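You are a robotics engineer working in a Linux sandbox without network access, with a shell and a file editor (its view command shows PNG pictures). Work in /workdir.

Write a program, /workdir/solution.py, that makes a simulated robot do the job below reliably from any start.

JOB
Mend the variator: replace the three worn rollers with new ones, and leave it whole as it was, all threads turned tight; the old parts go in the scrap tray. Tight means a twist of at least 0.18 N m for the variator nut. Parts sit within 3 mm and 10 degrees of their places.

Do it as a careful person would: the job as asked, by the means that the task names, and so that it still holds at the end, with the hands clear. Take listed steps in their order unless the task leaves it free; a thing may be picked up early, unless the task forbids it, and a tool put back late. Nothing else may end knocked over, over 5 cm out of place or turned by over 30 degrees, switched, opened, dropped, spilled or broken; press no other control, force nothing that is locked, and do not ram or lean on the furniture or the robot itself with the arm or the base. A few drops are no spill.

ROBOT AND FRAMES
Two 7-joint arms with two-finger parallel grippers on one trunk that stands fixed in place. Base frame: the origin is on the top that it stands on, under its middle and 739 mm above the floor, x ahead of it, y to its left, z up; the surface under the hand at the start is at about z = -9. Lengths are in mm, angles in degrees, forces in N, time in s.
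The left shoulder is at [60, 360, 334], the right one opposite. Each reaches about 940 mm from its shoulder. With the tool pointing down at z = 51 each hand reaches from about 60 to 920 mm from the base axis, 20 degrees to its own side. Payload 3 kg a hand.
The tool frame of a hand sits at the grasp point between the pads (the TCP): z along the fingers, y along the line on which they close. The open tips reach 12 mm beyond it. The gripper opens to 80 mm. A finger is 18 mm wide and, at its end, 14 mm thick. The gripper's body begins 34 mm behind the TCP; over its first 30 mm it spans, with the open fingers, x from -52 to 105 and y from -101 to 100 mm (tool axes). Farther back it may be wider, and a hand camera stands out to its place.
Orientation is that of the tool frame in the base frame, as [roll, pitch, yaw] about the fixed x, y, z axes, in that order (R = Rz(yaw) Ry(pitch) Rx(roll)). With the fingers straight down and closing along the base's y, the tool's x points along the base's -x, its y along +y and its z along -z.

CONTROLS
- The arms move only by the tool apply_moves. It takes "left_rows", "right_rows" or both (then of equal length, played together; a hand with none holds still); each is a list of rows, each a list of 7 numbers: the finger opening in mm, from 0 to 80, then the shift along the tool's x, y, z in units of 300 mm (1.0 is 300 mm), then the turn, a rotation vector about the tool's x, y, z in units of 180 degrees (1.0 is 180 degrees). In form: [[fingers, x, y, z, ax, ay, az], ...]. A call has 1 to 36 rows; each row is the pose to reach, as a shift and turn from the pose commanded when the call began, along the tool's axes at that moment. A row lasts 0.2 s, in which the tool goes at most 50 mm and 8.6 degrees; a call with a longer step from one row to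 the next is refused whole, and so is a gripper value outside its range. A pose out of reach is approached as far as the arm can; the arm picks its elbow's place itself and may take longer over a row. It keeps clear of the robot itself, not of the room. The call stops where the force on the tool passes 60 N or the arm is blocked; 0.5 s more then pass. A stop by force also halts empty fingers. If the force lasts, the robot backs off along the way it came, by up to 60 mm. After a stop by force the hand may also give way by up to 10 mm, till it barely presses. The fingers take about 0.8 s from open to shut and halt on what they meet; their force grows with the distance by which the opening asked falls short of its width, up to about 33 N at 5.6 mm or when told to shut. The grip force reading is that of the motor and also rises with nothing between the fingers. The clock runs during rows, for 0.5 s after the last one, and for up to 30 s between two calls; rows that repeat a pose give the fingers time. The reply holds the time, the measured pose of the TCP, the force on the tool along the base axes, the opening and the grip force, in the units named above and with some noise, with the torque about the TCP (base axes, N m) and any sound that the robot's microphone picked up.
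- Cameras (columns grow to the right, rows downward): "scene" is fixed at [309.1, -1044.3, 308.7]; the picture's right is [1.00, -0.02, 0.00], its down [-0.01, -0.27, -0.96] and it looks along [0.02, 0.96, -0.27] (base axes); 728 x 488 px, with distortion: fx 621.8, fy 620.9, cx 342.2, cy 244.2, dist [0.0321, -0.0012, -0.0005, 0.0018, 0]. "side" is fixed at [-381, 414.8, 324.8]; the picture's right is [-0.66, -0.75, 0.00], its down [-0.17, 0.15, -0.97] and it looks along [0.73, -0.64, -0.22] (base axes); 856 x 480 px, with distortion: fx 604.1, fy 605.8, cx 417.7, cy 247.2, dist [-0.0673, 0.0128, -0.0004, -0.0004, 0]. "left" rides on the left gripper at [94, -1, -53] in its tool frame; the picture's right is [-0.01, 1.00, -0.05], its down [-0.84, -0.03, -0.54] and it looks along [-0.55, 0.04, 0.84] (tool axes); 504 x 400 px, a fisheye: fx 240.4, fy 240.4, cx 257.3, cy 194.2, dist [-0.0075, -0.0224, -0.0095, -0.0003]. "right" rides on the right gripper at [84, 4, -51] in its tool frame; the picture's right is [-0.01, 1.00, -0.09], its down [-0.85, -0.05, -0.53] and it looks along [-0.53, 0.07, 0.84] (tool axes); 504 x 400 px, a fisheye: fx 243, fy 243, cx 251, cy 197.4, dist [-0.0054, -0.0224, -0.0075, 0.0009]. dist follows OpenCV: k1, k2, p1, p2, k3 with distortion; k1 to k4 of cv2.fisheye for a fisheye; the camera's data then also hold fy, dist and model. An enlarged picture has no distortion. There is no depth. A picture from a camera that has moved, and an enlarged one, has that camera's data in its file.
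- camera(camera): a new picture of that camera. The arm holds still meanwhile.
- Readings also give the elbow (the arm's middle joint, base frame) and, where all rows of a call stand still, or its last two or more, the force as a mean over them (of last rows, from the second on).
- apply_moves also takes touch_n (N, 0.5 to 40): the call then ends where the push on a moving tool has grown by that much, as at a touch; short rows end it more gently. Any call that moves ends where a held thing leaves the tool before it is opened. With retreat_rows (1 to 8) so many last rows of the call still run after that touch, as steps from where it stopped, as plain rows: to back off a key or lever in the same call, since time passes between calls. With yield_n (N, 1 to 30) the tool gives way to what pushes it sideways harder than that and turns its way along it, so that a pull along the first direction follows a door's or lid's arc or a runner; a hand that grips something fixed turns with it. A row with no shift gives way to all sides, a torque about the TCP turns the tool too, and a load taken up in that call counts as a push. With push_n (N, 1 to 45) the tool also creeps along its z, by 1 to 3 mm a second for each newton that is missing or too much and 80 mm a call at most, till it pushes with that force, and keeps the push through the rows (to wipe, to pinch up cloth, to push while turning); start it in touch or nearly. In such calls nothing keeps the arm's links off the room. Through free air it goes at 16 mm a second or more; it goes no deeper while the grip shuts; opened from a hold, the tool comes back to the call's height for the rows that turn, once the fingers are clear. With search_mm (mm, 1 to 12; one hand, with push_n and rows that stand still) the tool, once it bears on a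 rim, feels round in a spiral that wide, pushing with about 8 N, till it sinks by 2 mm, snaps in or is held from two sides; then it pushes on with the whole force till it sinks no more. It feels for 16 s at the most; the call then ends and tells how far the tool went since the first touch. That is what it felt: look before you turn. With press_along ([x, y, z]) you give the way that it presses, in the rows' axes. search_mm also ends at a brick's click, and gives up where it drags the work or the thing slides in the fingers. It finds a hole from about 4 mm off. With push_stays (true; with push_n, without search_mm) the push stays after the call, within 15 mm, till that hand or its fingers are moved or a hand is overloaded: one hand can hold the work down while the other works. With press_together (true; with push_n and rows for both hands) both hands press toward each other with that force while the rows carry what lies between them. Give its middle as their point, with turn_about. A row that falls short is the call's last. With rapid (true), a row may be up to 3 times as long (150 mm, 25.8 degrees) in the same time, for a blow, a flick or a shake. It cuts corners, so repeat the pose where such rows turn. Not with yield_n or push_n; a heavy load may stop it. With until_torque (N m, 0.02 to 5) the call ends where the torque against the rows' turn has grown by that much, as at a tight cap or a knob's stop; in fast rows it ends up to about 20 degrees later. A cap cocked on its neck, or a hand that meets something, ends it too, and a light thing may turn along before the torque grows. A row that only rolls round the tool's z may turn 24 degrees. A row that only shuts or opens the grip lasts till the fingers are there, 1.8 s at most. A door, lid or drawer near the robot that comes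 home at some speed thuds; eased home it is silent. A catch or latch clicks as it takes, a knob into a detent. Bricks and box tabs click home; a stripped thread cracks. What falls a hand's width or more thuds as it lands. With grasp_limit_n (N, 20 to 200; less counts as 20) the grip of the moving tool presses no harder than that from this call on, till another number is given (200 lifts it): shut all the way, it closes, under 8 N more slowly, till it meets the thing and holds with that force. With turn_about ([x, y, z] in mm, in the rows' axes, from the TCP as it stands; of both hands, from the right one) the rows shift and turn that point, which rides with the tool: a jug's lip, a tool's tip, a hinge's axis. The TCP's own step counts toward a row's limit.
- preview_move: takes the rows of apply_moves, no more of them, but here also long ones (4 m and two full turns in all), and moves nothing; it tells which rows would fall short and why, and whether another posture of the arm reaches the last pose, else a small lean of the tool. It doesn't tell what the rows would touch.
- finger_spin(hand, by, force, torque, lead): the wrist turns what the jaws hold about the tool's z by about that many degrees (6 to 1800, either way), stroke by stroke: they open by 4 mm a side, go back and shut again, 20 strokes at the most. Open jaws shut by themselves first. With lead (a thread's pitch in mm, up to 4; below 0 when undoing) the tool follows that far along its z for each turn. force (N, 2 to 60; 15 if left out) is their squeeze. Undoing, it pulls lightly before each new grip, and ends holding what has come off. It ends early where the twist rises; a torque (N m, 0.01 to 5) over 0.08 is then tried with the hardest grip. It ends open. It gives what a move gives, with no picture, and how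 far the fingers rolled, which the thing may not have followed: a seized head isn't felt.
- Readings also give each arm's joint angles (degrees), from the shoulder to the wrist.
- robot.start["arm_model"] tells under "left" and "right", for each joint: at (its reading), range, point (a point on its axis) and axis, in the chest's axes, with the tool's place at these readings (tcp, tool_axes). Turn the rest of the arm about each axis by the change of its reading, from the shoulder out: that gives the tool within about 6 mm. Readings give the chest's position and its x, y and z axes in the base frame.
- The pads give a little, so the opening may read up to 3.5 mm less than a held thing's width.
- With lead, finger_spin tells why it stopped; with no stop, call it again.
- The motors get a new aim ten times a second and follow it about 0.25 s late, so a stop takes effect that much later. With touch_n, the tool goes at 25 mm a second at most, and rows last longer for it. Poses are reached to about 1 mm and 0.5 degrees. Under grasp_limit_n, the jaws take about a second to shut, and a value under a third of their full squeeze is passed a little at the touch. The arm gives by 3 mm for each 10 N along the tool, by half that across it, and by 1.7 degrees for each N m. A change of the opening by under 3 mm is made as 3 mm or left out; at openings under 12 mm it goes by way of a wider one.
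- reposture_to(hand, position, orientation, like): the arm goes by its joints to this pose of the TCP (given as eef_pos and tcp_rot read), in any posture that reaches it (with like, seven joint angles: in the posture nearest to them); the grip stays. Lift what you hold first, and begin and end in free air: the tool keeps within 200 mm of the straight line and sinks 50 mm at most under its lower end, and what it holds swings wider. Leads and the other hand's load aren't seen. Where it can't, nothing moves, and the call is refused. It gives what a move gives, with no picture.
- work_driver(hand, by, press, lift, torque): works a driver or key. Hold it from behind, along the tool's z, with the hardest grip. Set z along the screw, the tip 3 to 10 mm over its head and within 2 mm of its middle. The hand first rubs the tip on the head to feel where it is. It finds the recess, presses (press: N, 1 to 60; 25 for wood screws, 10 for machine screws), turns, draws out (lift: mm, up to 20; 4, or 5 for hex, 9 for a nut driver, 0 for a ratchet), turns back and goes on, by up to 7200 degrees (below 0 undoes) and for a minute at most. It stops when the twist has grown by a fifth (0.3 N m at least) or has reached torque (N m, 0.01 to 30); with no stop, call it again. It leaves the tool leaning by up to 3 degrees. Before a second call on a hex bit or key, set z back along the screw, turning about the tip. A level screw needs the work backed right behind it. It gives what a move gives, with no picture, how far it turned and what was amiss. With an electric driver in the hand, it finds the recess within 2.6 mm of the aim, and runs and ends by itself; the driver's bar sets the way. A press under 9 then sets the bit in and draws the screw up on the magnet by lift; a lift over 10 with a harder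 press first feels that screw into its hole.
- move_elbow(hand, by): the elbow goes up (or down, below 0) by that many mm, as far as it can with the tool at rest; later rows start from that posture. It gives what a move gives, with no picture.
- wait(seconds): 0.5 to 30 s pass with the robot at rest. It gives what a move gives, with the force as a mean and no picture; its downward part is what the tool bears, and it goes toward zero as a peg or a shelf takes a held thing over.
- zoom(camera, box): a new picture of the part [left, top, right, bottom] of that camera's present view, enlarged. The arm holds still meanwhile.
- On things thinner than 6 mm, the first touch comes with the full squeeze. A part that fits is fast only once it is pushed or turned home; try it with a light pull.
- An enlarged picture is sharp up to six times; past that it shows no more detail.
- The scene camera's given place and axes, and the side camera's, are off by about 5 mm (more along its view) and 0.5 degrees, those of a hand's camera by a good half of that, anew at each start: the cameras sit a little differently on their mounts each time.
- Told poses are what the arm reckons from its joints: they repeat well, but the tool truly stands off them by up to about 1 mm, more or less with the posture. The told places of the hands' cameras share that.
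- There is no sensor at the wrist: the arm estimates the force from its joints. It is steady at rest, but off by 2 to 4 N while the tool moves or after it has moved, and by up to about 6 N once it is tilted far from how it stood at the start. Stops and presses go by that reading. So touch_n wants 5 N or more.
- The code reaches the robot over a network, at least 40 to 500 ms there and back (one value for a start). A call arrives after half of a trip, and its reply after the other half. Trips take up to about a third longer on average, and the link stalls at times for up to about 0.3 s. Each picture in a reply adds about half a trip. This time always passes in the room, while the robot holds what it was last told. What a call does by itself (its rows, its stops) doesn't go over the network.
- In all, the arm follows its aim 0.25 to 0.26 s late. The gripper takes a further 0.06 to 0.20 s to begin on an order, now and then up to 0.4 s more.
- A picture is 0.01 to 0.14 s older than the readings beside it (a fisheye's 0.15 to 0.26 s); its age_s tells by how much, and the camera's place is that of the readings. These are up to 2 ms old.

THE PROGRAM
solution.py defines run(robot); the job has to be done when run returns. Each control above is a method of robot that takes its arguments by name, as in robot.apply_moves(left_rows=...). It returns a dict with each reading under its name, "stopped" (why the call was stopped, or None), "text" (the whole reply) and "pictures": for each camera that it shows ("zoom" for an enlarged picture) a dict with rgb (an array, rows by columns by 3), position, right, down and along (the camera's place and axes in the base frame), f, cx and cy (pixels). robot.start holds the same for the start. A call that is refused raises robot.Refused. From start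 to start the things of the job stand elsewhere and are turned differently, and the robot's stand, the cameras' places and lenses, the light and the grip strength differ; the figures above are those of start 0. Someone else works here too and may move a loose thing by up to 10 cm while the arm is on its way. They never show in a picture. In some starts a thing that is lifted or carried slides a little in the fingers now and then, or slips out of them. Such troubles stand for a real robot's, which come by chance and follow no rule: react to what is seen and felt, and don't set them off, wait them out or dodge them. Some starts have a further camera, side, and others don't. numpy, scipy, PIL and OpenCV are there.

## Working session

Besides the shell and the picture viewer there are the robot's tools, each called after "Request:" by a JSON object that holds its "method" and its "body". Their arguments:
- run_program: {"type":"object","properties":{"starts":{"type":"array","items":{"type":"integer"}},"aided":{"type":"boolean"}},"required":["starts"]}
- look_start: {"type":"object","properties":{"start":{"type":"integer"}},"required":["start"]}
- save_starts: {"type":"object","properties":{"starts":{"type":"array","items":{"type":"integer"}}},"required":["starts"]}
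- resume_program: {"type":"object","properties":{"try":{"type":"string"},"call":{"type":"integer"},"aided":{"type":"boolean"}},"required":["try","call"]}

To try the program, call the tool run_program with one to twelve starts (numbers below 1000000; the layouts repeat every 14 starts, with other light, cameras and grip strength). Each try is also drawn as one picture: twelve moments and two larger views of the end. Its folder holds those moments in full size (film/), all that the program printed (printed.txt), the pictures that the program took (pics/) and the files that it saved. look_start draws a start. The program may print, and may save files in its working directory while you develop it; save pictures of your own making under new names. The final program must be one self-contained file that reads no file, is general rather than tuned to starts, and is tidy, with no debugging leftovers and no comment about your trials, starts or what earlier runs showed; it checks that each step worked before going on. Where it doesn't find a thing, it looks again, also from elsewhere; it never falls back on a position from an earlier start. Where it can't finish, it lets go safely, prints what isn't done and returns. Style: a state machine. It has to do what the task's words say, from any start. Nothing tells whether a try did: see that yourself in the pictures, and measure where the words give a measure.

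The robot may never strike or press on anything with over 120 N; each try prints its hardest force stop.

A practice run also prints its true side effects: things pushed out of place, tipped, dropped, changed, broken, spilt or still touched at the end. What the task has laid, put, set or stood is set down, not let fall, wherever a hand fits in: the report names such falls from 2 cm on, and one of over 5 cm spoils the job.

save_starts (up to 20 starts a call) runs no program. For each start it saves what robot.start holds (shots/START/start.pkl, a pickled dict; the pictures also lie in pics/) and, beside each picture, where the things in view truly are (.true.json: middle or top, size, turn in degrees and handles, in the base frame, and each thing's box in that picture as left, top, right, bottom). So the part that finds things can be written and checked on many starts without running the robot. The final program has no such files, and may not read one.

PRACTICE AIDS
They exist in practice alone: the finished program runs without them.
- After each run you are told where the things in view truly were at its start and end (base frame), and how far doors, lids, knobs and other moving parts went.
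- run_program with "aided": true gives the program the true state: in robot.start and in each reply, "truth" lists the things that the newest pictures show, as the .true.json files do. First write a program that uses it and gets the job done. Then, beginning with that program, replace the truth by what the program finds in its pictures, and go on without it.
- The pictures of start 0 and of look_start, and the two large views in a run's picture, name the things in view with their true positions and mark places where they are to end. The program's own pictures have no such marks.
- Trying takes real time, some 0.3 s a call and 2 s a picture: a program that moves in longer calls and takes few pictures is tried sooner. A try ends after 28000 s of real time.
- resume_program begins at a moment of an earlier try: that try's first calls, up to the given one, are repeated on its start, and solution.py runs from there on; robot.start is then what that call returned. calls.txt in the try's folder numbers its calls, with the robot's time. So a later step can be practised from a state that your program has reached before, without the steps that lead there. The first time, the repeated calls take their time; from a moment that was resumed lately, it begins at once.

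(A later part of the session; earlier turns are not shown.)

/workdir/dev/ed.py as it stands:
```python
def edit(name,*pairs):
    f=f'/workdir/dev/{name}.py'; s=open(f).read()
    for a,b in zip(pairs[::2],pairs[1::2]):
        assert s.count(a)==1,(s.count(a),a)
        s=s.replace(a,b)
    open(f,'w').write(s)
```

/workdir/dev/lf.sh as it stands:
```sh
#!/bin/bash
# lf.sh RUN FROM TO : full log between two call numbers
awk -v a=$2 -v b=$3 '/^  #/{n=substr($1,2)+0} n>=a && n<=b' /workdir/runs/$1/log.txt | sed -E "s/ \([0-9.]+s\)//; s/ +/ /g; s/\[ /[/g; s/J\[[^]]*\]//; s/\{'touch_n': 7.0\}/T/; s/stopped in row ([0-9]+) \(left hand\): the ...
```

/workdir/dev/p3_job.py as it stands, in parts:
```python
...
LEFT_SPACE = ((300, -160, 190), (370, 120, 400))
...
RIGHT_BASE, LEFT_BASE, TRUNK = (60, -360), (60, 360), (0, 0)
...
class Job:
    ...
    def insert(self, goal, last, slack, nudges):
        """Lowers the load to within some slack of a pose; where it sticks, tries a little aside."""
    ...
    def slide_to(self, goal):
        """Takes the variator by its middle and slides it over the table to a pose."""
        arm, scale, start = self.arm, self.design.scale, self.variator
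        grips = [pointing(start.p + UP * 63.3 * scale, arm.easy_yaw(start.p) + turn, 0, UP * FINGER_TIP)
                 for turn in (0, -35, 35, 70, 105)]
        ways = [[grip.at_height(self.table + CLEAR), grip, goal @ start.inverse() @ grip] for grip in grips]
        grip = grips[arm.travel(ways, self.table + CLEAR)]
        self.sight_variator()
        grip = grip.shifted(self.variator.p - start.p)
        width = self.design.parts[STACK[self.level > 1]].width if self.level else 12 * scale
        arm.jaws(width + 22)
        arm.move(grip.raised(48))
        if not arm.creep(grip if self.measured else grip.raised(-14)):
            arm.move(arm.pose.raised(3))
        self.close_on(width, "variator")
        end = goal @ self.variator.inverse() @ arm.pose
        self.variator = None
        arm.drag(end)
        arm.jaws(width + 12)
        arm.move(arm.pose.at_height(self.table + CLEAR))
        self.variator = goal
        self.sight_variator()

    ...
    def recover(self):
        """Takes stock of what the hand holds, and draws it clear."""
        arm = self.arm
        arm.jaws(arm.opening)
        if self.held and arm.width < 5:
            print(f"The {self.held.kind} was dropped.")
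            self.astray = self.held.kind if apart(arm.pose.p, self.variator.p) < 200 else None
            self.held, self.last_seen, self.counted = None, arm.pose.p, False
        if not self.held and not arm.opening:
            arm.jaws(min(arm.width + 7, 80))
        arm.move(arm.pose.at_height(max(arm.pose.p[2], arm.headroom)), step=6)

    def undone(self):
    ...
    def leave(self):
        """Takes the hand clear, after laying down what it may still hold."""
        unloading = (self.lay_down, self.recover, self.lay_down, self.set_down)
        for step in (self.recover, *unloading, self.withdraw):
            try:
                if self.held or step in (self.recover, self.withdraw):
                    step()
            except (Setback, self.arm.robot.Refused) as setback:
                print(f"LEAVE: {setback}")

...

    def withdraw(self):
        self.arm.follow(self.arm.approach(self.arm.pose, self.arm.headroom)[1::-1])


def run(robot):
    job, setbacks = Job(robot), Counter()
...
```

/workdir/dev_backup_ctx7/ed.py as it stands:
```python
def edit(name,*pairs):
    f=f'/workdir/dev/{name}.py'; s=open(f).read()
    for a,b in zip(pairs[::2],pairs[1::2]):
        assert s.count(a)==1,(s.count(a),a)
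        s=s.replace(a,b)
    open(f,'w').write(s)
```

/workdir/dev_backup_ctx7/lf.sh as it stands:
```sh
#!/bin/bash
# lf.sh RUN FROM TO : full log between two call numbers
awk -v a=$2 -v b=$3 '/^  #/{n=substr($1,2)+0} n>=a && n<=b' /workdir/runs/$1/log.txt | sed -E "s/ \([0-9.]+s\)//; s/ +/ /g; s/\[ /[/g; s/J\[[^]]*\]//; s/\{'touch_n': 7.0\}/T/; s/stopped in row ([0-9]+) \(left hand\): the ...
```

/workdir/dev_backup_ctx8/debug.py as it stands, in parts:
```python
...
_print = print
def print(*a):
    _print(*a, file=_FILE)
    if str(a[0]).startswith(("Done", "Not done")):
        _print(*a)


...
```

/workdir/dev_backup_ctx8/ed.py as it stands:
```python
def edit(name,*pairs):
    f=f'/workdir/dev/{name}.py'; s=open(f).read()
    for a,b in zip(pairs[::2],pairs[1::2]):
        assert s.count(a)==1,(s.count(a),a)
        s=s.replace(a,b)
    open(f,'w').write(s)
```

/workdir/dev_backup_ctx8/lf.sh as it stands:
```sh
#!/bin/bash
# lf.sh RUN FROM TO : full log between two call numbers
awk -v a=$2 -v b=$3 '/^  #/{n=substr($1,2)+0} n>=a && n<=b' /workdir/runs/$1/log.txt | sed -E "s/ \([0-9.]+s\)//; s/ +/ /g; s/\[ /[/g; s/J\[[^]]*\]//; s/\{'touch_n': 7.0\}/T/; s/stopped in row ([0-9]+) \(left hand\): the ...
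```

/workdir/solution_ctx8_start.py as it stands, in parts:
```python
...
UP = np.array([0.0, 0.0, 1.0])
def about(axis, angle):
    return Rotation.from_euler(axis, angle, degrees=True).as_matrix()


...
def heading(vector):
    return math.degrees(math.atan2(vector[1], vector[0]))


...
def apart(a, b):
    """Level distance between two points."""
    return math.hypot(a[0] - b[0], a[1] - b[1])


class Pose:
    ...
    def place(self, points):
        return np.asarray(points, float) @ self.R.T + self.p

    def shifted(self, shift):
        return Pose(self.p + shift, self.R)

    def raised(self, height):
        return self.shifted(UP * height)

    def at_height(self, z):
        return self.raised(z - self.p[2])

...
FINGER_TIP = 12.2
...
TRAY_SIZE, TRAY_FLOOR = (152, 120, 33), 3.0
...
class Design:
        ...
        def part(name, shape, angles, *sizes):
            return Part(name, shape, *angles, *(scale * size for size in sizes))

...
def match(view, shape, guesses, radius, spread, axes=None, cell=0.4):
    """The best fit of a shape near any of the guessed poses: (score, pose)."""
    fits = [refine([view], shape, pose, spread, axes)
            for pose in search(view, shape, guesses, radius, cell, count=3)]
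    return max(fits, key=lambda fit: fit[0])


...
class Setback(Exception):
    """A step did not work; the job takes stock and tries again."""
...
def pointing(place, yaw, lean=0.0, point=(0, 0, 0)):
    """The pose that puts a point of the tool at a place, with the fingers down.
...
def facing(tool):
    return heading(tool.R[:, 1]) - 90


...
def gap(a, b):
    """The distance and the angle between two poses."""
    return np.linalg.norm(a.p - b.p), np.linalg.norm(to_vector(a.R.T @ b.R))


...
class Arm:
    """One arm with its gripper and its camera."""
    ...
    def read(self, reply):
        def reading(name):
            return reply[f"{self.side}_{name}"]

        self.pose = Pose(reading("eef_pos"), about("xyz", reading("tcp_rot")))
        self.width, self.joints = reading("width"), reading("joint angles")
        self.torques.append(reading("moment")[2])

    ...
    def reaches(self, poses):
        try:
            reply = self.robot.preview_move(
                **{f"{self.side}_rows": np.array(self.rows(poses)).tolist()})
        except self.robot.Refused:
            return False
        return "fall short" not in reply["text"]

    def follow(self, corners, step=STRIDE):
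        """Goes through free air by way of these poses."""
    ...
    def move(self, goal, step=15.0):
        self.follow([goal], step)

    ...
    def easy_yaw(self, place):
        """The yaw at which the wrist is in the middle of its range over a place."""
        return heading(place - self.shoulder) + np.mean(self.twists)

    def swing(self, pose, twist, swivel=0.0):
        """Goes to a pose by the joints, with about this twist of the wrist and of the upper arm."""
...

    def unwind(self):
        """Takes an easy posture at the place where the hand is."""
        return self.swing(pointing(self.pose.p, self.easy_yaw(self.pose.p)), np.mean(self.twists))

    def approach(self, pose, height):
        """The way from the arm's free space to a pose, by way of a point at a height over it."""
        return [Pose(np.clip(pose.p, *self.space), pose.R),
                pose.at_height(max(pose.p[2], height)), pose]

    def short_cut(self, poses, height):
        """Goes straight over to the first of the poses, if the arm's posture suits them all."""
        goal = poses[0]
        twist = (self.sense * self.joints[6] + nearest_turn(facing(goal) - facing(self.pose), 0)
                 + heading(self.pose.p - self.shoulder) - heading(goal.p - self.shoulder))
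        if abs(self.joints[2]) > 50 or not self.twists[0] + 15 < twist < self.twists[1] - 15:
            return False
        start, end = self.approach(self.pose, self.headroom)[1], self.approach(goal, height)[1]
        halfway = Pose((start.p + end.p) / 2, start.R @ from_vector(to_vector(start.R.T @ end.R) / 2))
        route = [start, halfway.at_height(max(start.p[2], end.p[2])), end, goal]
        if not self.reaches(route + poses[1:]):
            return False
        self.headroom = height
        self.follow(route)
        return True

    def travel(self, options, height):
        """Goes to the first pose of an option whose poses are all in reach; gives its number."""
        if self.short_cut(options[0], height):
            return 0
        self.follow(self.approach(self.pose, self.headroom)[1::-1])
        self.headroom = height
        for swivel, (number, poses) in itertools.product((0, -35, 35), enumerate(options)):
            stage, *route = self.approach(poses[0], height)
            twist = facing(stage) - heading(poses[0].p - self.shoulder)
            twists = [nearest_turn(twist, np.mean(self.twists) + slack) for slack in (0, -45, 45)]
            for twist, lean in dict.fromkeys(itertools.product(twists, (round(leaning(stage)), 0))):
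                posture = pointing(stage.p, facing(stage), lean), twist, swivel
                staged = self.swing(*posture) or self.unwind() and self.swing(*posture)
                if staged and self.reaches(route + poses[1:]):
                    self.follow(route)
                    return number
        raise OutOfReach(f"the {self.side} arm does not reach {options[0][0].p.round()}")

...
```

```bash
cd /workdir && grep -E "^  #(13[5-9]|14[0-9]|15[0-3]) " runs/032_start132/log.txt | cut -c1-230; echo; head -62 runs/032_start133/log.txt | cut -c1-230
```

```text
  #135 v19 m19 sight_variator<visit_shaft score 0.82 at [269.4 -86.5  -8. ] off [-0.1 -0.2 -0.1] yaw -122.9 tilt 0.1 (0.2s)
  #136 v20 m20 sight_on_shaft<top_part score 0.77 at [269.2 -86.4  59.7] off [-0.2  0.   0. ] yaw -122.5 tilt 0.0 (0.1s)
  #137 l apply2 t249.1 [268.7 -86.7 128.3] y-92.9 l-0.3 w45.9 F[ 0.6 -2.3  0.5] Mz0.13 J[120, 19, -52, 138, 28, 33, -48]   
  #138 l apply4 t250.6 [269.9 -85.9  84.7] y-94.8 l0.0 w45.9 F[0.8 0.  1.1] Mz0.17 J[111, 25, -42, 136, 36, 30, -56]   
  #139 l apply3 t251.9 [269.2 -86.3  80.6] y-95.3 l-0.1 w45.9 F[ 1.5 -0.9  0.8] Mz0.16 J[111, 26, -42, 136, 37, 28, -56] {'touch_n': 7.0}  
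  #140 l apply3 t253.3 [269.2 -86.4  77.2] y-94.8 l0.0 w45.9 F[0.9 0.1 0.4] Mz0.12 J[110, 26, -41, 136, 37, 29, -56] {'touch_n': 7.0}  
  #141 l apply3 t254.6 [269.5 -86.7  72.8] y-94.8 l0.4 w45.9 F[ 2.  -0.7  0.8] Mz0.09 J[110, 27, -41, 136, 38, 28, -56] {'touch_n': 7.0}  
  #142 l apply2 t255.9 [269.5 -86.7  72.9] y-94.8 l0.4 w37.5 F[ 2.2 -0.7  1.1] Mz0.09 J[110, 27, -41, 136, 38, 28, -56]   
  #143 l apply8 t258.3 [269.3 -86.3 107.5] y-94.8 l0.4 w37.5 F[ 0.  -0.6  0. ] Mz0.1 J[116, 22, -48, 137, 31, 32, -52]   
  #145 l apply13 t263.1 [277.  121.5  53.3] y-115.4 l0.1 w37.5 F[ 0.4 -1.5 -0.5] Mz0.18 J[162, -16, -130, 163, -61, 14, -24]   
  #146 l apply3 t264.4 [275.7 121.4  38.5] y-114.9 l0.6 w37.5 F[ 0.  -0.5 -0.4] Mz0.18 J[164, -21, -133, 160, -72, 17, -14]   
  #147 l apply19 t268.9 [276.5 121.2  13.9] y-114.9 l0.6 w37.5 F[ 2.5 -0.3  1.1] Mz0.29 J[146, -43, -121, 156, -93, 36, -5] {'touch_n': 7.0} stopped in row 19 (left hand): the force on the tool changed by as much as  
  #148 l apply2 t270.2 [276.5 121.3  13.9] y-114.9 l0.1 w46.5 F[2.5 0.2 0.5] Mz0.21 J[146, -43, -121, 156, -93, 36, -5]   
  #149 l apply5 t272.0 [276.5 121.4  68.6] y-114.9 l0.1 w46.5 F[ 0.6 -0.7  1.2] Mz0.08 J[132, -36, -104, 162, -78, 35, -15]   
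  #150 v21 m21 sight_lying<lay_down score 0.91 at [276.8 121.8   1.1] off [0.5 0.1 0.1] yaw -142.6 tilt 0.2 (0.1s)
  #151 l apply6 t273.4 [276.5 121.2  72.2] y-114.9 l0.1 w46.5 F[-0.1 -0.8  0.9] Mz0.11 J[131, -36, -103, 162, -77, 36, -15]   
  #152 l apply2 t274.5 [276.5 121.1  72.1] y-114.9 l0.1 w46.5 F[ 0.  -0.8  0.9] Mz0.1 J[131, -36, -103, 162, -77, 36, -15]   
  #153 l apply11 t275.4 [276.5 121.2  72.1] y-114.9 l0.1 w46.5 F[ 0.  -0.8  0.9] Mz0.11 J[131, -36, -103, 162, -77, 36, -15]   

MAKE_ROOM
  #2 r apply16 t4.4 [ 500.2 -669.9  550.4] y-35.0 l0.2 w80.0 F[-0.4  0.6  0. ] Mz-0.07 J[-39, -2, 4, 88, 0, 94, 0]   
SURVEY
  #4 l apply11 t8.0 [368.  -86.1 377.2] y-0.1 l33.0 w80.0 F[-2.2  1.1  0.2] Mz-0.18 J[38, 11, 9, 97, 22, 95, 45]   
  #6 v1 m0 find_blue<survey score 0.84 at [ 216.4 -254.7  -23.5] off [3.  1.7 0.5] yaw -71.6 tilt 0.3 (0.6s)
  #7 v2 m1 find_blue<survey score 0.97 at [289.1 149.4 -19.7] off [ 2.9 -2.4  4.3] yaw 95.2 tilt 0.3 (0.3s)
  #5 v0 m2 tray_score<<genexpr> score 0.98 at [ 405.3 -445.    -0.1] off [-8.3 24.6 23.9] yaw 93.1 tilt 1.4 (0.1s)
SLIDE_NEAR
  #9 l apply20 t20.2 [ 220.1 -249.9  130.6] y-120.0 l-0.1 w80.0 F[-1.2 -1.2 -0.5] Mz-0.19 J[54, 31, 23, 109, -17, 43, -34]   
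  #10 l apply1 t21.2 [ 220.4 -248.   129.9] y-120.5 l-0.1 w80.0 F[-1.  -1.6 -0.4] Mz-0.11 J[54, 31, 23, 109, -17, 43, -34]   
  #11 v3 m3 sight_variator<slide_to score 0.73 at [ 211.2 -247.8   -8.3] off [-7.4  3.9  4.2] yaw -71.5 tilt 0.4 (0.3s)
  #12 l apply2 t24.1 [ 220.5 -248.   129.9] y-120.4 l-0.1 w61.0 F[-1.1 -1.5 -0.5] Mz-0.11 J[54, 31, 23, 109, -17, 43, -34]   
  #13 l apply2 t25.2 [ 216.5 -247.5  124.5] y-120.4 l-0.1 w61.0 F[-1.4 -0.2  0. ] Mz0.1 J[54, 32, 23, 110, -18, 42, -34]   
SLIDE_NEAR: the left arm was held up
RECOVER
  #14 l apply2 t26.6 [ 216.6 -247.4  124.5] y-120.4 l-0.1 w61.0 F[-1.3  0.   0. ] Mz0.1 J[54, 32, 23, 110, -18, 42, -34]   
  #15 l apply2 t27.9 [ 216.8 -247.6  129.5] y-120.4 l-0.1 w61.0 F[-1.2  0.7 -0.3] Mz-0.16 J[54, 31, 23, 110, -17, 42, -34]   
SLIDE_NEAR
  #16 preview: row 3, 4, 5 (row 3: the arm would meet the other arm; short by 5.0 mm and 1.0 degrees; another
  #17 l apply7 t30.9 [ 300.1 -159.8  190.3] y-120.4 l-0.2 w61.0 F[-2.1  0.1 -0.8] Mz-0.1 J[41, 16, 25, 122, -10, 44, -49]   
  #18 l repos0 t32.5 [ 300.  -159.7  190.3] y-120.8 l0.1 w61.0 F[-2.1  0.6 -0.7] Mz0.03 J[54, 15, 12, 122, -4, 44, -52]   
  #19 preview: row 1, 2, 3 (row 1: the arm would meet the other arm; short by 4.0 mm and 0.0 degrees; another
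  #20 l repos0 t34.8 [ 299.7 -159.9  189.8] y-155.8 l0.0 w61.0 F[ 0.1 -0.5  0.1] Mz-0.09 J[62, 15, 4, 122, -1, 44, -90]   
  #21 preview: row 1, 2, 3 (row 1: the arm would meet the other arm; short by 4.0 mm and 0.0 degrees; another
  #22 l repos0 t38.1 [ 299.8 -159.6  189.9] y-86.0 l-0.1 w61.0 F[0.1 1.  0.6] Mz0.02 J[58, 15, 7, 122, -2, 44, -19]   
  #23 preview: row 1, 2, 3 (row 1: the arm would meet the other arm; short by 4.0 mm and 0.0 degrees; another
  #24 l repos0 t40.4 [ 299.9 -160.5  190.4] y-50.9 l0.0 w61.0 F[-0.6  0.  -0.3] Mz-0.16 J[67, 15, -2, 122, 1, 44, 14]   
  #25 preview: row 1, 2, 3, 4 (row 1: the arm would meet the other arm; short by 10.0 mm and 0.0 degrees; another
  #26 l repos0 t42.7 [ 300.  -160.1  190.1] y-15.9 l0.0 w61.0 F[-1.2 -1.3 -0.1] Mz-0.06 J[70, 15, -5, 122, 2, 44, 48]   
  #27 preview: row 1, 2, 3 (row 1: the arm would meet the other arm; short by 16.0 mm and 0.0 degrees; another
  #28 l repos0 t47.0 [ 299.7 -160.   190.1] y-120.8 l0.0 w61.0 F[-0.9 -1.1  0.6] Mz-0.08 J[88, 16, -23, 122, 9, 44, -62]   
  #29 preview: row 1, 2, 3 (row 1: the arm would meet the other arm; short by 11.0 mm and 0.0 degrees; another
  #30 l repos0 t49.3 [ 300.3 -160.3  190.1] y-155.9 l-0.1 w61.0 F[-0.6 -0.9 -0.8] Mz-0.1 J[91, 17, -27, 121, 11, 44, -98]   
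  #31 preview: row 1, 2, 3 (row 1: the arm would meet the other arm; short by 9.0 mm and 0.0 degrees; another
  #32 l repos0 t52.5 [ 299.8 -159.7  190. ] y-85.8 l-0.1 w61.0 F[ 0.  -0.6 -1.4] Mz-0.09 J[85, 16, -20, 122, 8, 44, -26]   
  #33 preview: row 1, 2, 3 (row 1: the arm would meet the other arm; short by 10.0 mm and 0.0 degrees; another
  #34 l repos0 t54.8 [ 300.4 -160.   189.5] y-50.8 l-0.1 w61.0 F[-0.7 -1.5 -0.6] Mz-0.22 J[88, 16, -23, 122, 9, 44, 8]   
  #35 preview: row 1, 2, 3, 4 (row 1: the arm would meet the other arm; short by 11.0 mm and 0.0 degrees; another
  #36 l repos0 t57.2 [ 299.4 -160.2  189.6] y-16.0 l-0.1 w61.0 F[-2.  -0.4 -0.4] Mz-0.2 J[89, 16, -24, 122, 9, 44, 43]   
  #37 preview: row 1, 2 (row 1: the arm would meet the other arm; short by 4.0 mm and 0.0 degrees; another
  #38 l repos0 t60.9 [ 299.8 -160.1  189.7] y-121.2 l-0.1 w61.0 F[-0.4 -0.5 -0.4] Mz0.03 J[33, 18, 33, 122, -13, 44, -47]   
  #39 preview: row 1, 2, 3 (row 1: the arm would meet the other arm; short by 6.0 mm and 0.0 degrees; another
  #40 l repos0 t63.3 [ 300.2 -159.9  190. ] y-155.9 l-0.1 w61.0 F[-1.3 -0.1 -0.6] Mz0.02 J[35, 17, 31, 121, -12, 44, -82]   
  #41 preview: row 1, 2, 3 (row 1: the arm would meet the other arm; short by 6.0 mm and 0.0 degrees; another
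  #42 l repos0 t66.5 [ 299.7 -159.9  190.1] y-85.9 l0.1 w61.0 F[-1.3 -1.5 -1.4] Mz-0.28 J[40, 16, 25, 121, -10, 44, -14]   
  #43 preview: row 1, 2, 3 (row 1: the arm would meet the other arm; short by 6.0 mm and 0.0 degrees; another
  #44 l repos0 t68.8 [ 300.2 -159.6  189.5] y-50.6 l0.1 w61.0 F[-2.7 -1.1 -0.9] Mz-0.16 J[42, 16, 24, 122, -9, 44, 21]   
  #45 preview: row 1, 2, 3 (row 1: the arm would meet the other arm; short by 6.0 mm and 0.0 degrees; another
  #46 l repos0 t71.3 [ 299.7 -160.   189.7] y-15.7 l-0.1 w61.0 F[-1.7 -0.2 -0.4] Mz-0.19 J[34, 17, 32, 121, -13, 44, 59]   
  #47 preview: row 1, 2 (row 1: the arm would meet the other arm; short by 4.0 mm and 0.0 degrees; another
SLIDE_NEAR: the left arm does not reach [ 212. -246.  130.]
RECOVER
  #48 l apply2 t73.0 [ 300.  -159.9  189.9] y-15.8 l-0.1 w61.0 F[-1.7 -0.2 -0.3] Mz-0.18 J[34, 17, 32, 121, -13, 44, 58]   
  #49 l apply2 t74.4 [ 300.  -159.9  189.9] y-15.8 l-0.1 w61.0 F[-1.6 -0.2 -0.3] Mz-0.18 J[34, 17, 32, 121, -13, 44, 58]   
SLIDE_NEAR
  #50 preview: row 3, 4, 5 (row 3: the arm would meet the other arm; short by 5.0 mm and 3.0 degrees; another
  #51 l apply3 t76.4 [ 300.  -159.9  189.9] y-15.8 l-0.1 w61.0 F[-1.7 -0.3 -0.3] Mz-0.18 J[34, 17, 32, 121, -13, 44, 58]   
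  #52 l repos0 t80.1 [ 300.  -160.1  190.1] y-121.0 l-0.1 w61.0 F[-2.4 -1.4 -1.1] Mz-0.05 J[55, 15, 11, 122, -4, 44, -53]   
  #53 preview: row 1, 2, 3 (row 1: the arm would meet the other arm; short by 4.0 mm and 0.0 degrees; another
  #54 l repos0 t82.4 [ 300.  -160.1  189.8] y-156.1 l-0.2 w61.0 F[-0.4 -1.4 -0.1] Mz0.01 J[62, 15, 3, 122, -1, 44, -90]   
  #55 preview: row 1, 2, 3 (row 1: the arm would meet the other arm; short by 6.0 mm and 0.0 degrees; another
  #56 l repos0 t85.6 [ 300.3 -159.9  189.5] y-86.1 l-0.2 w61.0 F[-1.  -0.3 -0.4] Mz-0.18 J[59, 15, 6, 122, -2, 43, -19]   
```

```bash
cd /workdir && cat > dev/posture.py <<'E'
"""for each trip (xy move > 60 mm in rows): J3 before, radius from shoulder after, extreme joints till next trip"""
import sys,re,glob,math
rows=[]
for d in sorted(sum([glob.glob(f'/workdir/runs/{r}*') for r in sys.argv[1:]],[])):
    prev=None; cur=None
    for l in open(d+'/log.txt'):
        m=re.match(r'  #(\d+) l (\w+?)\d+ t\S+ \[(.*?)\] y(\S+) l(\S+) .*J\[(.*?)\]',l)
        if not m: continue
        p=[float(x) for x in m[3].split()]; J=[int(x) for x in m[6].split(',')]
        if m[2]=='repos': cur=dict(run=d[-12:],call=m[1],kind='repos',j3=J[2],far=0,J=J,r=0); rows.append(cur)
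        elif prev and math.dist(p[:2],prev[0][:2])>60 and prev[2]!='repos': cur=dict(run=d[-12:],call=m[1],kind='cut',j3=prev[1][2],far=0,J=J,r=0); rows.append(cur)
        if cur and abs(J[2])>=cur['far']: cur.update(far=abs(J[2]),J=J,r=round(math.dist(p[:2],(60,360))),lean=m[5],yaw=m[4],z=p[2])
        prev=(p,J,m[2])
print(len(rows),sum(r['far']>60 for r in rows),sum(r['far']>80 for r in rows))
for r in sorted(rows,key=lambda r:-r['far'])[:32]: print(*r.values())
E
python3 dev/posture.py 026 030 032
```

```text
1440 73 18
026_start109 134 cut -50 133 [155, -22, -133, 157, -66, 18, 59] 346 0.3 -25.3 41.6
032_start132 145 cut -48 133 [164, -21, -133, 160, -72, 17, -14] 322 0.6 -114.9 38.5
026_start109 270 repos -95 117 [155, -61, -117, 144, -117, 28, -137] 451 28.2 90.7 59.3
032_start125 284 repos 21 117 [-73, -19, 117, 169, 71, 44, -8] 205 28.0 18.5 31.7
030_start123 288 repos -94 112 [151, -46, -112, 149, -87, 15, -170] 445 28.0 77.3 118.6
030_start123 294 repos -95 112 [153, -47, -112, 147, -90, 16, -164] 454 28.1 79.3 116.4
030_start123 327 repos -94 112 [151, -46, -112, 149, -90, 15, -164] 445 28.1 79.7 118.9
030_start123 333 repos -94 112 [152, -48, -112, 148, -88, 16, -167] 452 28.1 77.9 118.6
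032_start125 257 cut -36 111 [158, 19, -111, 173, 66, 50, 11] 227 28.1 26.5 84.0
032_start125 267 cut -91 111 [145, 37, -111, 153, 56, 78, 19] 339 27.9 25.9 191.1
026_start103 352 cut 6 107 [-48, -56, 107, 170, 87, 79, -21] 181 28.3 9.3 31.6
032_start131 295 cut -39 106 [-50, -46, 106, 170, 84, 70, -20] 180 28.0 9.6 32.0
030_start118 468 repos 104 104 [-54, -51, 104, 116, 67, 59, 116] 605 9.9 98.3 189.9
030_start118 965 repos 104 104 [-54, -50, 104, 117, 66, 58, 116] 606 10.0 97.8 190.2
030_start118 609 repos 103 103 [-53, -52, 103, 117, 68, 59, 116] 605 10.1 98.2 189.9
030_start117 56 repos 7 95 [-7, 86, 95, 111, -84, 93, -209] 595 0.2 47.4 189.8
030_start123 339 repos 93 93 [-34, 67, 93, 141, -75, 64, -172] 472 10.1 83.3 190.3
026_start104 280 cut 12 85 [144, 43, -85, 132, 53, 57, 112] 504 0.1 86.5 190.0
030_start121 769 cut 34 80 [-19, 23, 80, 136, -33, 45, -136] 497 0.4 139.8 190.0
026_start103 362 cut 96 79 [-46, -56, 79, 147, 61, 96, -2] 340 28.4 9.3 190.2
032_start131 305 cut 94 78 [-44, -48, 78, 148, 57, 90, 2] 340 28.0 9.6 190.3
030_start118 896 cut 30 76 [-14, 21, 76, 134, -30, 44, -138] 505 0.2 139.5 190.2
030_start121 1057 cut 29 76 [-15, 16, 76, 136, -24, 42, -142] 497 -0.1 139.8 189.8
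026_start109 447 repos -4 74 [-14, 15, 74, 136, -22, 42, -172] 496 -0.4 111.0 189.4
026_start104 441 cut 6 73 [-12, 18, 73, 135, -25, 43, -134] 503 -0.4 146.4 190.2
030_start118 411 cut 28 72 [-10, 16, 72, 135, -23, 42, -142] 504 -0.2 139.4 189.8
030_start118 450 repos -72 72 [124, 44, -72, 117, 61, 53, 118] 605 10.1 98.0 190.0
026_start107 168 cut -39 71 [133, 13, -71, 136, 18, 41, 35] 497 0.2 -12.8 189.9
030_start118 459 repos -71 71 [123, 43, -71, 117, 60, 52, 119] 605 10.0 98.2 189.8
030_start118 583 repos -71 71 [123, 43, -71, 117, 60, 53, 119] 605 9.8 98.4 189.9
030_start118 596 repos -71 71 [123, 43, -71, 117, 60, 52, 119] 605 10.1 98.3 190.2
030_start118 947 repos -71 71 [123, 43, -71, 117, 60, 52, 119] 606 9.8 98.0 189.6
```

```bash
cd /workdir && cat dev/exp.sh; cat > dev/e_stuck.py <<'E'

def _run(robot):
    arm = Arm(robot, "left", LEFT_SPACE)
    arm.opening = 46.5
    p = arm.pose
    out = (p.p - arm.shoulder) * (1, 1, 0); out /= np.linalg.norm(out); side = np.cross(UP, out)
    for name, goal in dict(up=p.raised(60), out=p.shifted(60 * UP + 60 * out), out2=p.shifted(60 * UP + 120 * out), left=p.shifted(60 * UP + 60 * side), right=p.shifted(60 * UP - 60 * side),
                           lean=pointing(p.p + 60 * UP, facing(p), 20), lean2=pointing(p.p + 60 * UP, facing(p), -10)).items():
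        _print(name, robot.preview_move(left_rows=np.array(arm.rows([goal])).tolist())["text"][:260])
E
dev/exp.sh dev/e_stuck.py
```

```text
#!/bin/bash
# exp.sh FILE : debug build whose run() is the experiment in FILE
cd /workdir; cat dev/p1_vision.py dev/p2_arm.py dev/p3_job.py $1 dev/debug.py > solution.py
```

Request:
{"method": "resume_program", "body": {"try": "032_start132", "call": 150}}

```text
start 132: the program crashed; ended at 272 s after 0 calls; force stops 0; side effects: none; picture: runs/033_start132/film.png
truly, at the start (base frame, mm): variator pulley middle [221.0, -147.0, 38.0], turned -124.0 degrees; cream roller middle [203.0, -174.0, 36.0], turned -124.0 degrees; cream roller middle [231.0, 233.0, 10.0], turned -160.0 degrees; cream roller middle [243.0, 273.0, 10.0], turned -177.0 degrees; cream roller middle [254.0, 162.0, 10.0], turned 176.0 degrees; ramp plate middle [221.0, -147.0, 51.0], turned -124.0 degrees; starter gear middle [221.0, -147.0, 64.0], turned -124.0 degrees; thick washer middle [221.0, -147.0, 70.0], turned -124.0 degrees; variator nut middle [221.0, -147.0, 80.0], turned 135.0 degrees; worn roller middle [235.0, -176.0, 36.0], turned -64.0 degrees; scrap tray top [386.0, -321.0, -5.0], turned -85.0 degrees; variator leaflet middle [616.0, -42.0, 128.0], turned -89.0 degrees; red towel middle [607.0, -418.0, 12.0], its own corners [[620.0, -418.0, -8.0], [499.0, -371.0, -5.0], [579.0, -489.0, -4.0], [678.0, -425.0, -8.0]], 20% lying open; scrap tray middle [386.0, -321.0, 9.0], turned -85.0 degrees; black rag middle [522.0, 231.0, 8.0], its own corners [[575.0, 275.0, 4.0], [529.0, 262.0, -8.0], [556.0, 240.0, 16.0], [569.0, 226.0, -8.0]], 23% lying open; blue roller board middle [334.0, 199.0, 1.0], turned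 -84.0 degrees
truly, at the end (base frame, mm): variator pulley middle [269.0, -86.0, 38.0], turned -123.0 degrees; cream roller middle [252.0, -113.0, 36.0], turned -123.0 degrees; cream roller middle [231.0, 233.0, 10.0], turned -160.0 degrees; cream roller middle [243.0, 273.0, 10.0], turned -177.0 degrees; cream roller middle [254.0, 162.0, 10.0], turned 176.0 degrees; ramp plate middle [269.0, -86.0, 51.0], turned -123.0 degrees; starter gear middle [277.0, 122.0, 5.0], turned -142.0 degrees; thick washer middle [194.0, 65.0, -6.0], turned -104.0 degrees; variator nut middle [194.0, 24.0, -4.0], turned -160.0 degrees; worn roller middle [284.0, -115.0, 36.0], turned -63.0 degrees; scrap tray top [386.0, -321.0, -5.0], turned -85.0 degrees; blue roller board middle [334.0, 199.0, 1.0], turned -84.0 degrees; black rag middle [522.0, 231.0, 8.0], its own corners [[575.0, 275.0, 4.0], [529.0, 262.0, -8.0], [556.0, 240.0, 16.0], [569.0, 226.0, -8.0]], 23% lying open; variator leaflet middle [616.0, -42.0, 128.0], turned -89.0 degrees; blue work t-shirt middle [429.0, 457.0, 35.0], its own corners (two of the hem, then the upper outer ends) [[411.0, 550.0, -5.0], [448.0, 449.0, -7.0], [292.0, 523.0, 3.0], [480.0, 532.0, -7.0]], the middle of its top edge [410.0, 344.0, -4.0], 12% lying open
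Traceback (most recent call last):
  File "solution.py", line 1993, in run
    _run(_Spy(robot))
    ~~~~^^^^^^^^^^^^^
  File "solution.py", line 1859, in run
    job, setbacks = Job(robot), Counter()
                    ~~~^^^^^^^
  File "solution.py", line 1977, in _spy_init
    return _init(self, robot)
  File "solution.py", line 1001, in __init__
    self.arm = Arm(robot, "left", LEFT_SPACE)
               ~~~^^^^^^^^^^^^^^^^^^^^^^^^^^^
  File "solution.py", line 653, in __init__
    self.lens = robot.start["pictures"][side]
                ~~~~~~~~~~~~~~~~~~~~~~~^^^^^^
KeyError: 'left'
```

```bash
cd /workdir && cat > dev/e_stuck.py <<'E'

def run(robot):
    arm = Arm.__new__(Arm); arm.robot, arm.side, arm.torques, arm.space = robot, "left", [], LEFT_SPACE
    arm.read(robot.wait(seconds=0.5)); arm.shoulder = np.array([60, 360, 334.]); arm.sense = 1; arm.twists = [-260, 140]
    arm.opening = 46.5
    p = arm.pose
    out = (p.p - arm.shoulder) * (1, 1, 0); out /= np.linalg.norm(out); side = np.cross(UP, out)
    for name, goal in dict(up=p.raised(60), out=p.shifted(60 * UP + 60 * out), out2=p.shifted(60 * UP + 120 * out), left=p.shifted(60 * UP + 60 * side), right=p.shifted(60 * UP - 60 * side),
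                           lean=pointing(p.p + 60 * UP, facing(p), 20), lean2=pointing(p.p + 60 * UP, facing(p), -10)).items():
        _print(name, robot.preview_move(left_rows=np.array(arm.rows([goal])).tolist())["text"][:200])
    _print(robot.move_elbow(hand="left", by=40)["text"][:400])
    _print(arm.swing(p.at_height(190), facing(p) - heading(out)), arm.joints)
E
dev/exp.sh dev/e_stuck.py
```

```text
(no output)
```

Request:
{"method": "resume_program", "body": {"try": "032_start132", "call": 150}}

```text
start 132: the program ran to its end; ended at 282 s after 10 calls; force stops 0; side effects: none; picture: runs/034_start132/film.png
truly, at the start (base frame, mm): variator pulley middle [221.0, -147.0, 38.0], turned -124.0 degrees; cream roller middle [203.0, -174.0, 36.0], turned -124.0 degrees; cream roller middle [231.0, 233.0, 10.0], turned -160.0 degrees; cream roller middle [243.0, 273.0, 10.0], turned -177.0 degrees; cream roller middle [254.0, 162.0, 10.0], turned 176.0 degrees; ramp plate middle [221.0, -147.0, 51.0], turned -124.0 degrees; starter gear middle [221.0, -147.0, 64.0], turned -124.0 degrees; thick washer middle [221.0, -147.0, 70.0], turned -124.0 degrees; variator nut middle [221.0, -147.0, 80.0], turned 135.0 degrees; worn roller middle [235.0, -176.0, 36.0], turned -64.0 degrees; scrap tray top [386.0, -321.0, -5.0], turned -85.0 degrees; variator leaflet middle [616.0, -42.0, 128.0], turned -89.0 degrees; red towel middle [607.0, -418.0, 12.0], its own corners [[620.0, -418.0, -8.0], [499.0, -371.0, -5.0], [579.0, -489.0, -4.0], [678.0, -425.0, -8.0]], 20% lying open; scrap tray middle [386.0, -321.0, 9.0], turned -85.0 degrees; black rag middle [522.0, 231.0, 8.0], its own corners [[575.0, 275.0, 4.0], [529.0, 262.0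, -8.0], [556.0, 240.0, 16.0], [569.0, 226.0, -8.0]], 23% lying open; blue roller board middle [334.0, 199.0, 1.0], turned -84.0 degrees
truly, at the end (base frame, mm): variator pulley middle [269.0, -86.0, 38.0], turned -123.0 degrees; cream roller middle [252.0, -113.0, 36.0], turned -123.0 degrees; cream roller middle [231.0, 233.0, 10.0], turned -160.0 degrees; cream roller middle [243.0, 273.0, 10.0], turned -177.0 degrees; cream roller middle [255.0, -58.0, 36.0], turned 117.0 degrees; cream roller middle [254.0, 162.0, 10.0], turned 176.0 degrees; ramp plate middle [269.0, -86.0, 51.0], turned -123.0 degrees; starter gear middle [277.0, 122.0, 5.0], turned -142.0 degrees; thick washer middle [194.0, 65.0, -6.0], turned -104.0 degrees; variator nut middle [194.0, 24.0, -4.0], turned -160.0 degrees; worn roller middle [286.0, -60.0, 36.0], turned 57.0 degrees; worn roller middle [284.0, -115.0, 36.0], turned -63.0 degrees; scrap tray top [386.0, -321.0, -5.0], turned -85.0 degrees; blue roller board middle [334.0, 199.0, 1.0], turned -84.0 degrees; black rag middle [522.0, 231.0, 8.0], its own corners [[575.0, 275.0, 4.0], [529.0, 262.0, -8.0], [556.0, 240.0, 16.0], [569.0, 226.0, -8.0]], 23% lying open; variator leaflet middle [616.0, -42.0, 128.0], turned -89.0 degrees
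up left hand would fall short: row 1 (row 1: the arm would meet the robot's body; short by 58.0 mm and 0.0 degrees; another posture of the arm reaches the last pose)
out every row is in reach
out2 every row is in reach
left left hand would fall short: row 1 (row 1: the arm would meet the robot's body; short by 81.0 mm and 0.0 degrees; another posture of the arm reaches the last pose)
right left hand would fall short: row 1 (row 1: the arm would meet the robot's body; short by 81.0 mm and 0.0 degrees; another posture of the arm reaches the last pose)
lean every row is in reach
lean2 left hand would fall short: row 1 (row 1: the arm would meet the robot's body; short by 58.0 mm and 10.0 degrees; another posture of the arm reaches the last pose)
time_s: 276.3
left_eef_pos: [276.6, 121.3, 68.6]
left_tcp_rot: [179.9, -0.1, 65.1]
left_contact_force: [1.0, -0.2, 1.3]
left_moment: [0.07, 0.15, 0.08]
left_width: 46.5
left_gripper_force: 0.2
left_joint angles: [135.3, -29.1, -106.0, 162.0, -73.3, 29.3, -16.8]
left_elbow: [239.1, 426.2, 599.2]
left hand out of reach, approached as far as the arm can: row 1
right_eef_pos: [499.8, -670.3, 549.6]
ri
True [10.1, -33.1, 45.3, 167.1, 34.2, 42.8, -91.1]
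```

```bash
cd /workdir && python3 - <<'E'
import sys; sys.path.insert(0,'dev')
from ed import edit
edit('p2_arm',
'''    def unwind(self):
        """Takes an easy posture at the place where the hand is."""
        return self.swing(pointing(self.pose.p, self.easy_yaw(self.pose.p)), np.mean(self.twists))
''','''    def unwind(self, place):
        """Takes an easy posture, with the hand at a place."""
        return self.swing(pointing(place, self.easy_yaw(place)), np.mean(self.twists))
''',
'self.unwind() and','self.unwind(self.pose.p) and',
'''    def short_cut(self''','''    def retreat(self):
        """Goes up and into the free space. A cramped arm stretches for that, or goes by its joints."""
        free, top, _ = self.approach(self.pose, self.headroom)
        outward = about("z", heading(top.p - self.shoulder))[:, 0]
        tops = [top.shifted(outward * stretch) for stretch in (0, 60, 120)]
        for route in [[top, free] for top in tops] + [[top] for top in tops]:
            if self.reaches(route):
                self.follow(route)
                break
        if gap(self.pose, free)[0] > 7 and not self.unwind(free.p):
            raise Setback(f"the {self.side} arm is stuck")

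    def short_cut(self''',
'''        if abs(self.joints[2]) > 50 or not''','''        swivel = 30 if apart(goal.p, self.pose.p) > 45 else 50
        if abs(self.joints[2]) > swivel or not''',
'''        self.follow(self.approach(self.pose, self.headroom)[1::-1])
        self.headroom = height''','''        self.retreat()
        self.headroom = height''')
edit('p3_job',
'''        arm.move(arm.pose.at_height(max(arm.pose.p[2], arm.headroom)), step=6)
''','''        top = arm.approach(arm.pose, arm.headroom)[1]
        if arm.reaches([top]):
            arm.move(top, step=6)
''',
'''

    def withdraw(self):
        self.arm.follow(self.arm.approach(self.arm.pose, self.arm.headroom)[1::-1])
''','\n',
'(self.recover, *unloading, self.withdraw)','(self.recover, *unloading, self.arm.retreat)',
'(self.recover, self.withdraw)','(self.recover, self.arm.retreat)',
'''        grips = [pointing(start.p + UP * 63.3 * scale, arm.easy_yaw(start.p) + turn, 0, UP * FINGER_TIP)
                 for turn in (0, -35, 35, 70, 105)]
''','''        by_idle_arm = min(apart(start.p, RIGHT_BASE), apart(goal.p, RIGHT_BASE)) < 240
        grips = [pointing(start.p + UP * 63.3 * scale, arm.easy_yaw(start.p) + turn, lean, UP * FINGER_TIP)
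                 for lean in ((-12, 0) if by_idle_arm else (0, -12)) for turn in (0, -35, 35, 70, 105)]
''')
E
for r in 032_start128 026_start100 029_start114 032_start130 032_start126; do echo $r; awk '/^SCRAP/{f=1} /^(EXTRACT|HUNT)/{f=0} f' runs/$r/log.txt | grep -E "preview|touch_n" | cut -c1-150; done
```

```text
032_start128
  #193 l apply30 t344.4 [ 358.6 -462.1   25.5] y110.3 l36.2 w12.6 F[ 1.  -2.1  3.4] Mz-0.15 J[48, 93, 55, 40, -79, 31, -154] {'touch_n': 7.0} stopped 
  #212 l apply31 t379.0 [ 358.6 -463.3   26.1] y110.3 l36.3 w12.6 F[-0.7 -0.4  9.3] Mz-0.18 J[58, 84, 24, 43, -42, 22, -162] {'touch_n': 7.0}  
  #229 l apply30 t408.2 [ 358.5 -463.3   44.6] y110.2 l36.3 w12.6 F[ 0.9 -0.7  2.6] Mz0.07 J[57, 81, 25, 47, -43, 21, -160] {'touch_n': 7.0} stopped i
026_start100
  #188 preview: row 2, 3, 4, 5 (row 2: the arm would meet the other arm; short by 68.0 mm and 48.0 degrees; another
  #195 l apply30 t319.1 [ 357.9 -458.2   26. ] y109.9 l36.0 w12.6 F[1.  1.3 1.7] Mz-0.22 J[66, 79, 7, 50, -15, 16, -172] {'touch_n': 7.0} stopped in r
  #212 l apply31 t348.0 [ 404.5 -456.3   25.7] y110.5 l36.0 w12.6 F[ 1.2 -0.1  1.4] Mz-0.21 J[66, 91, 4, 27, -3, 26, -183] {'touch_n': 7.0}  
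  #229 l apply30 t374.7 [ 360.3 -458.7   39.9] y110.4 l36.3 w12.6 F[0.5 1.1 2.1] Mz-0.24 J[69, 76, 1, 52, -3, 15, -178] {'touch_n': 7.0} stopped in ro
029_start114
  #257 l apply30 t457.3 [ 357.8 -457.7   24.4] y110.3 l36.0 w12.7 F[0.2 1.3 0. ] Mz0.21 J[56, 83, 26, 46, -47, 21, -158] {'touch_n': 7.0} stopped in r
  #270 preview: row 5 (row 5: the arm is stretched; short by 10.0 mm and 0.0 degrees; no clear
  #277 l apply30 t493.3 [ 402.6 -456.7   25.8] y110.4 l35.8 w12.7 F[ 1.3  2.1 -0.5] Mz0.13 J[66, 90, 3, 28, -2, 26, -183] {'touch_n': 7.0}  
  #288 l apply5 t516.1 [ 360.5 -262.3   42.9] y71.7 l10.0 w19.7 F[-1.  -0.1  0.7] Mz0.25 J[85, 49, -24, 96, 42, 37, 108] {'touch_n': 7.0}  
  #289 l apply5 t517.9 [ 359.6 -262.5   35.9] y71.7 l10.0 w19.7 F[-1.   1.   0.1] Mz0.25 J[84, 50, -23, 95, 42, 36, 108] {'touch_n': 7.0}  
  #290 l apply5 t519.6 [ 359.3 -262.    28.4] y71.3 l9.7 w19.7 F[ 0.4  0.2 -0.3] Mz0.14 J[84, 51, -23, 94, 42, 37, 107] {'touch_n': 7.0}  
  #301 l apply31 t546.3 [ 359.  -456.9   38. ] y110.2 l36.0 w13.0 F[ 1.   1.3 -1.1] Mz0.04 J[66, 76, 6, 53, -14, 16, -173] {'touch_n': 7.0} stopped in
032_start130
  #182 l apply30 t353.8 [ 381.3 -430.3   26. ] y111.7 l36.5 w13.2 F[-2.7 -1.3  4.5] Mz0.2 J[62, 73, 7, 61, -18, 10, -170] {'touch_n': 7.0}  
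  #199 l apply30 t388.8 [ 346.2 -456.5   25.1] y111.4 l36.2 w13.2 F[ 0.4 -1.3  4.3] Mz0.04 J[66, 77, 7, 53, -20, 14, -166] {'touch_n': 7.0}  
  #216 l apply31 t423.3 [ 382.6 -429.8   25.8] y111.6 l36.1 w13.2 F[-0.6 -1.7  3.3] Mz0.18 J[61, 74, 9, 60, -22, 11, -167] {'touch_n': 7.0}  
032_start126
  #186 l apply31 t313.4 [ 381.4 -425.4   23.3] y110.9 l25.1 w13.2 F[-1.3  1.8  6.7] Mz-0.15 J[53, 78, 27, 51, -40, 32, -165] {'touch_n': 7.0}  
  #203 l apply30 t344.5 [ 349.  -455.1   23.6] y110.8 l35.9 w13.2 F[0.9 1.9 3.7] Mz-0.14 J[56, 81, 25, 50, -49, 20, -155] {'touch_n': 7.0} stopped in 
  #219 preview: row 2, 3, 4, 5 (row 2: the arm would meet the other arm; short by 102.0 mm and 46.0 degrees; another
  #226 l apply31 t381.5 [ 380.6 -422.1   42.6] y110.4 l36.3 w13.2 F[0.7 2.  2.6] Mz-0.21 J[51, 72, 23, 63, -49, 14, -154] {'touch_n': 7.0} stopped in 
```

```bash
cd /workdir && python3 - <<'E'
import sys; sys.path.insert(0,'dev')
from ed import edit
edit('p3_job',
'''        spots = tray.place([(x, y, TRAY_FLOOR + self.held.part.height / 2)
                            for y in (0, -22, 22) for x in (0, -40, 40, -20, 20)])
        spots = sorted(spots, key=lambda spot: max(apart(spot, LEFT_BASE), 845))
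        free = next(spot for spot in spots
                    if all(apart(spot - tray.p, used) > 30 for used in self.scrapped[-2:]))
        goals = [pointing(spot, yaw, lean, self.held.middle)
                 for spot, lean in ((free, 25), (free, 36), (spots[0], 36), (spots[0], 46))
''','''        spots = tray.place([(x, y, TRAY_FLOOR + self.held.part.height / 2)
                            for x in range(-42, 43, 3) for y in range(-24, 25, 3)])

        def cost(spot):
            reach = apart(spot, LEFT_BASE)
            offsets = [(spot - tray.p - used) @ about("z", yaw) for used in self.scrapped]
            crowding = sum(max(min(24 - abs(x), 35 - abs(y)), 0) for x, y, _ in offsets)
            return max(reach, 884), crowding, max(reach, 820), apart(spot, tray.p)

        free, nearest = min(spots, key=cost), min(spots, key=lambda spot: apart(spot, LEFT_BASE))
        goals = [pointing(spot, yaw, lean, self.held.middle)
                 for spot, lean in ((free, 25), (free, 36), (nearest, 36), (nearest, 46))
''')
E
dev/lf.sh 032_start135 343 372 170
```

```text
 #343 a3 [258. -76.4 97.6] y-131.9 l-0.1 w26.5 F[0. -0.6 -1.6] Mz0.21  T STOP3
 #344 a2 [259. -74.7 101.9] y-131.9 l-0.1 w26.5 F[-0.4 -0.7 -2.2] Mz-0.14  
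 #345 a3 [258.8 -74.9 99.9] y-131.9 l-0.1 w26.5 F[-1.2 -1.4 1.2] Mz0.01  T 
 #346 a4 [257.8 -75.1 96.8] y-131.9 l-0.1 w26.5 F[-2. -3.6 -3. ] Mz0.03  T STOP4
 #347 a2 [258.3 -76.6 102. ] y-131.9 l-0.1 w26.5 F[0.2 0. -3.1] Mz-0.09  
 #348 a3 [257.4 -77.2 100.7] y-131.9 l-0.1 w26.5 F[0.7 -0.4 -2.2] Mz-0.06  T STOP3
 #349 a2 [258.8 -76.9 105.5] y-131.9 l-0.1 w26.5 F[0.5 -0.9 -2.5] Mz-0.08  
 #350 a3 [259.6 -76.8 102. ] y-131.9 l0.0 w26.5 F[0. -0.8 -1.2] Mz0.03  T 
 #351 a3 [258.6 -76.9 100.4] y-131.9 l-0.1 w26.5 F[0.1 -0.4 0.2] Mz0.05  T STOP3
 #352 a2 [256.9 -75.2 105.1] y-131.9 l-0.1 w26.5 F[0. -1. -1.8] Mz-0.12  
 #353 a3 [256.4 -75.1 101.8] y-131.9 l-0.1 w26.5 F[0.1 -1.3 -0.7] Mz0.06  T 
 #354 a3 [256.8 -75.2 99.9] y-131.9 l-0.0 w26.5 F[1.3 -2.2 2.3] Mz-0.14  T 
 #355 a4 [257.1 -75.1 93.4] y-131.9 l-0.0 w26.5 F[1.5 -4.2 0.6] Mz0.24  T 
 #356 a2 [257.5 -74.9 90.8] y-131.9 l-0.1 w26.5 F[1.6 -4.4 0.5] Mz-0.05  T 
 #357 a3 [257.1 -75.4 87. ] y-131.8 l-0.1 w26.5 F[5.3 -4.1 0.8] Mz-0.01  T 
 #358 a3 [257. -75.3 85.6] y-131.7 l-0.1 w26.5 F[6.5 -4.6 3.6] Mz-0.03  T 
 #359 a4 [256.5 -74.9 85.9] y-131.7 l0.0 w26.5 F[0.9 -3.4 -2.2] Mz-0.17  T STOP4
PUT_ON: the plate does not go into its place
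RECOVER
 #360 a2 [256.5 -75. 85.9] y-131.6 l-0.1 w26.5 F[5.2 -3.5 -2.9] Mz-0.26  
 #361 a14 [255.4 -73.7 158.5] y-131.7 l-0.0 w26.5 F[0.5 0.2 -2.2] Mz-0.08  
PUT_ON
 #363 a5 [237.4 -98.9 158.9] y-132.1 l-0.1 w26.5 F[0.5 0.5 -1.6] Mz0.0  
 #364 v53 m69 variator<visit_shaft 0.78 at [256.7 -74.7 -5.9] off [-1.4 1.4 0.4] yaw -42.0 tilt 0.2
 #365 v54 m70 load<line_up 0.72 at [237.7 -99. 140.3] off [0. 0. 0.1] yaw -42.2 tilt 0.1
 #366 a5 [256.4 -74.1 117.5] y-132.1 l-0.1 w26.5 F[0. -0.9 -2.2] Mz0.06  
 #367 a3 [256.9 -75.2 114.2] y-131.6 l-0.1 w26.5 F[0.4 -0.4 -2.3] Mz-0.05  T 
 #368 a3 [256.2 -74.4 110.6] y-131.6 l-0.6 w26.5 F[0.7 -1.3 -2.8] Mz0.08  T 
 #369 a3 [255.6 -74.8 107.2] y-132.1 l-0.1 w26.5 F[0.5 -1. -1.6] Mz0.18  T 
 #370 a3 [256.5 -75.1 103.2] y-132.1 l-0.1 w26.5 F[0.6 -1.5 -2. ] Mz0.03  T 
 #371 a3 [256.6 -74.6 99.6] y-131.6 l-0.1 w26.5 F[0.5 -2.2 -1.8] Mz0.11  T 
 #372 a2 [256.7 -74.6 99.7] y-131.6 l-0.1 w26.5 F[0.4 -2.2 -1.6] Mz0.12  
```

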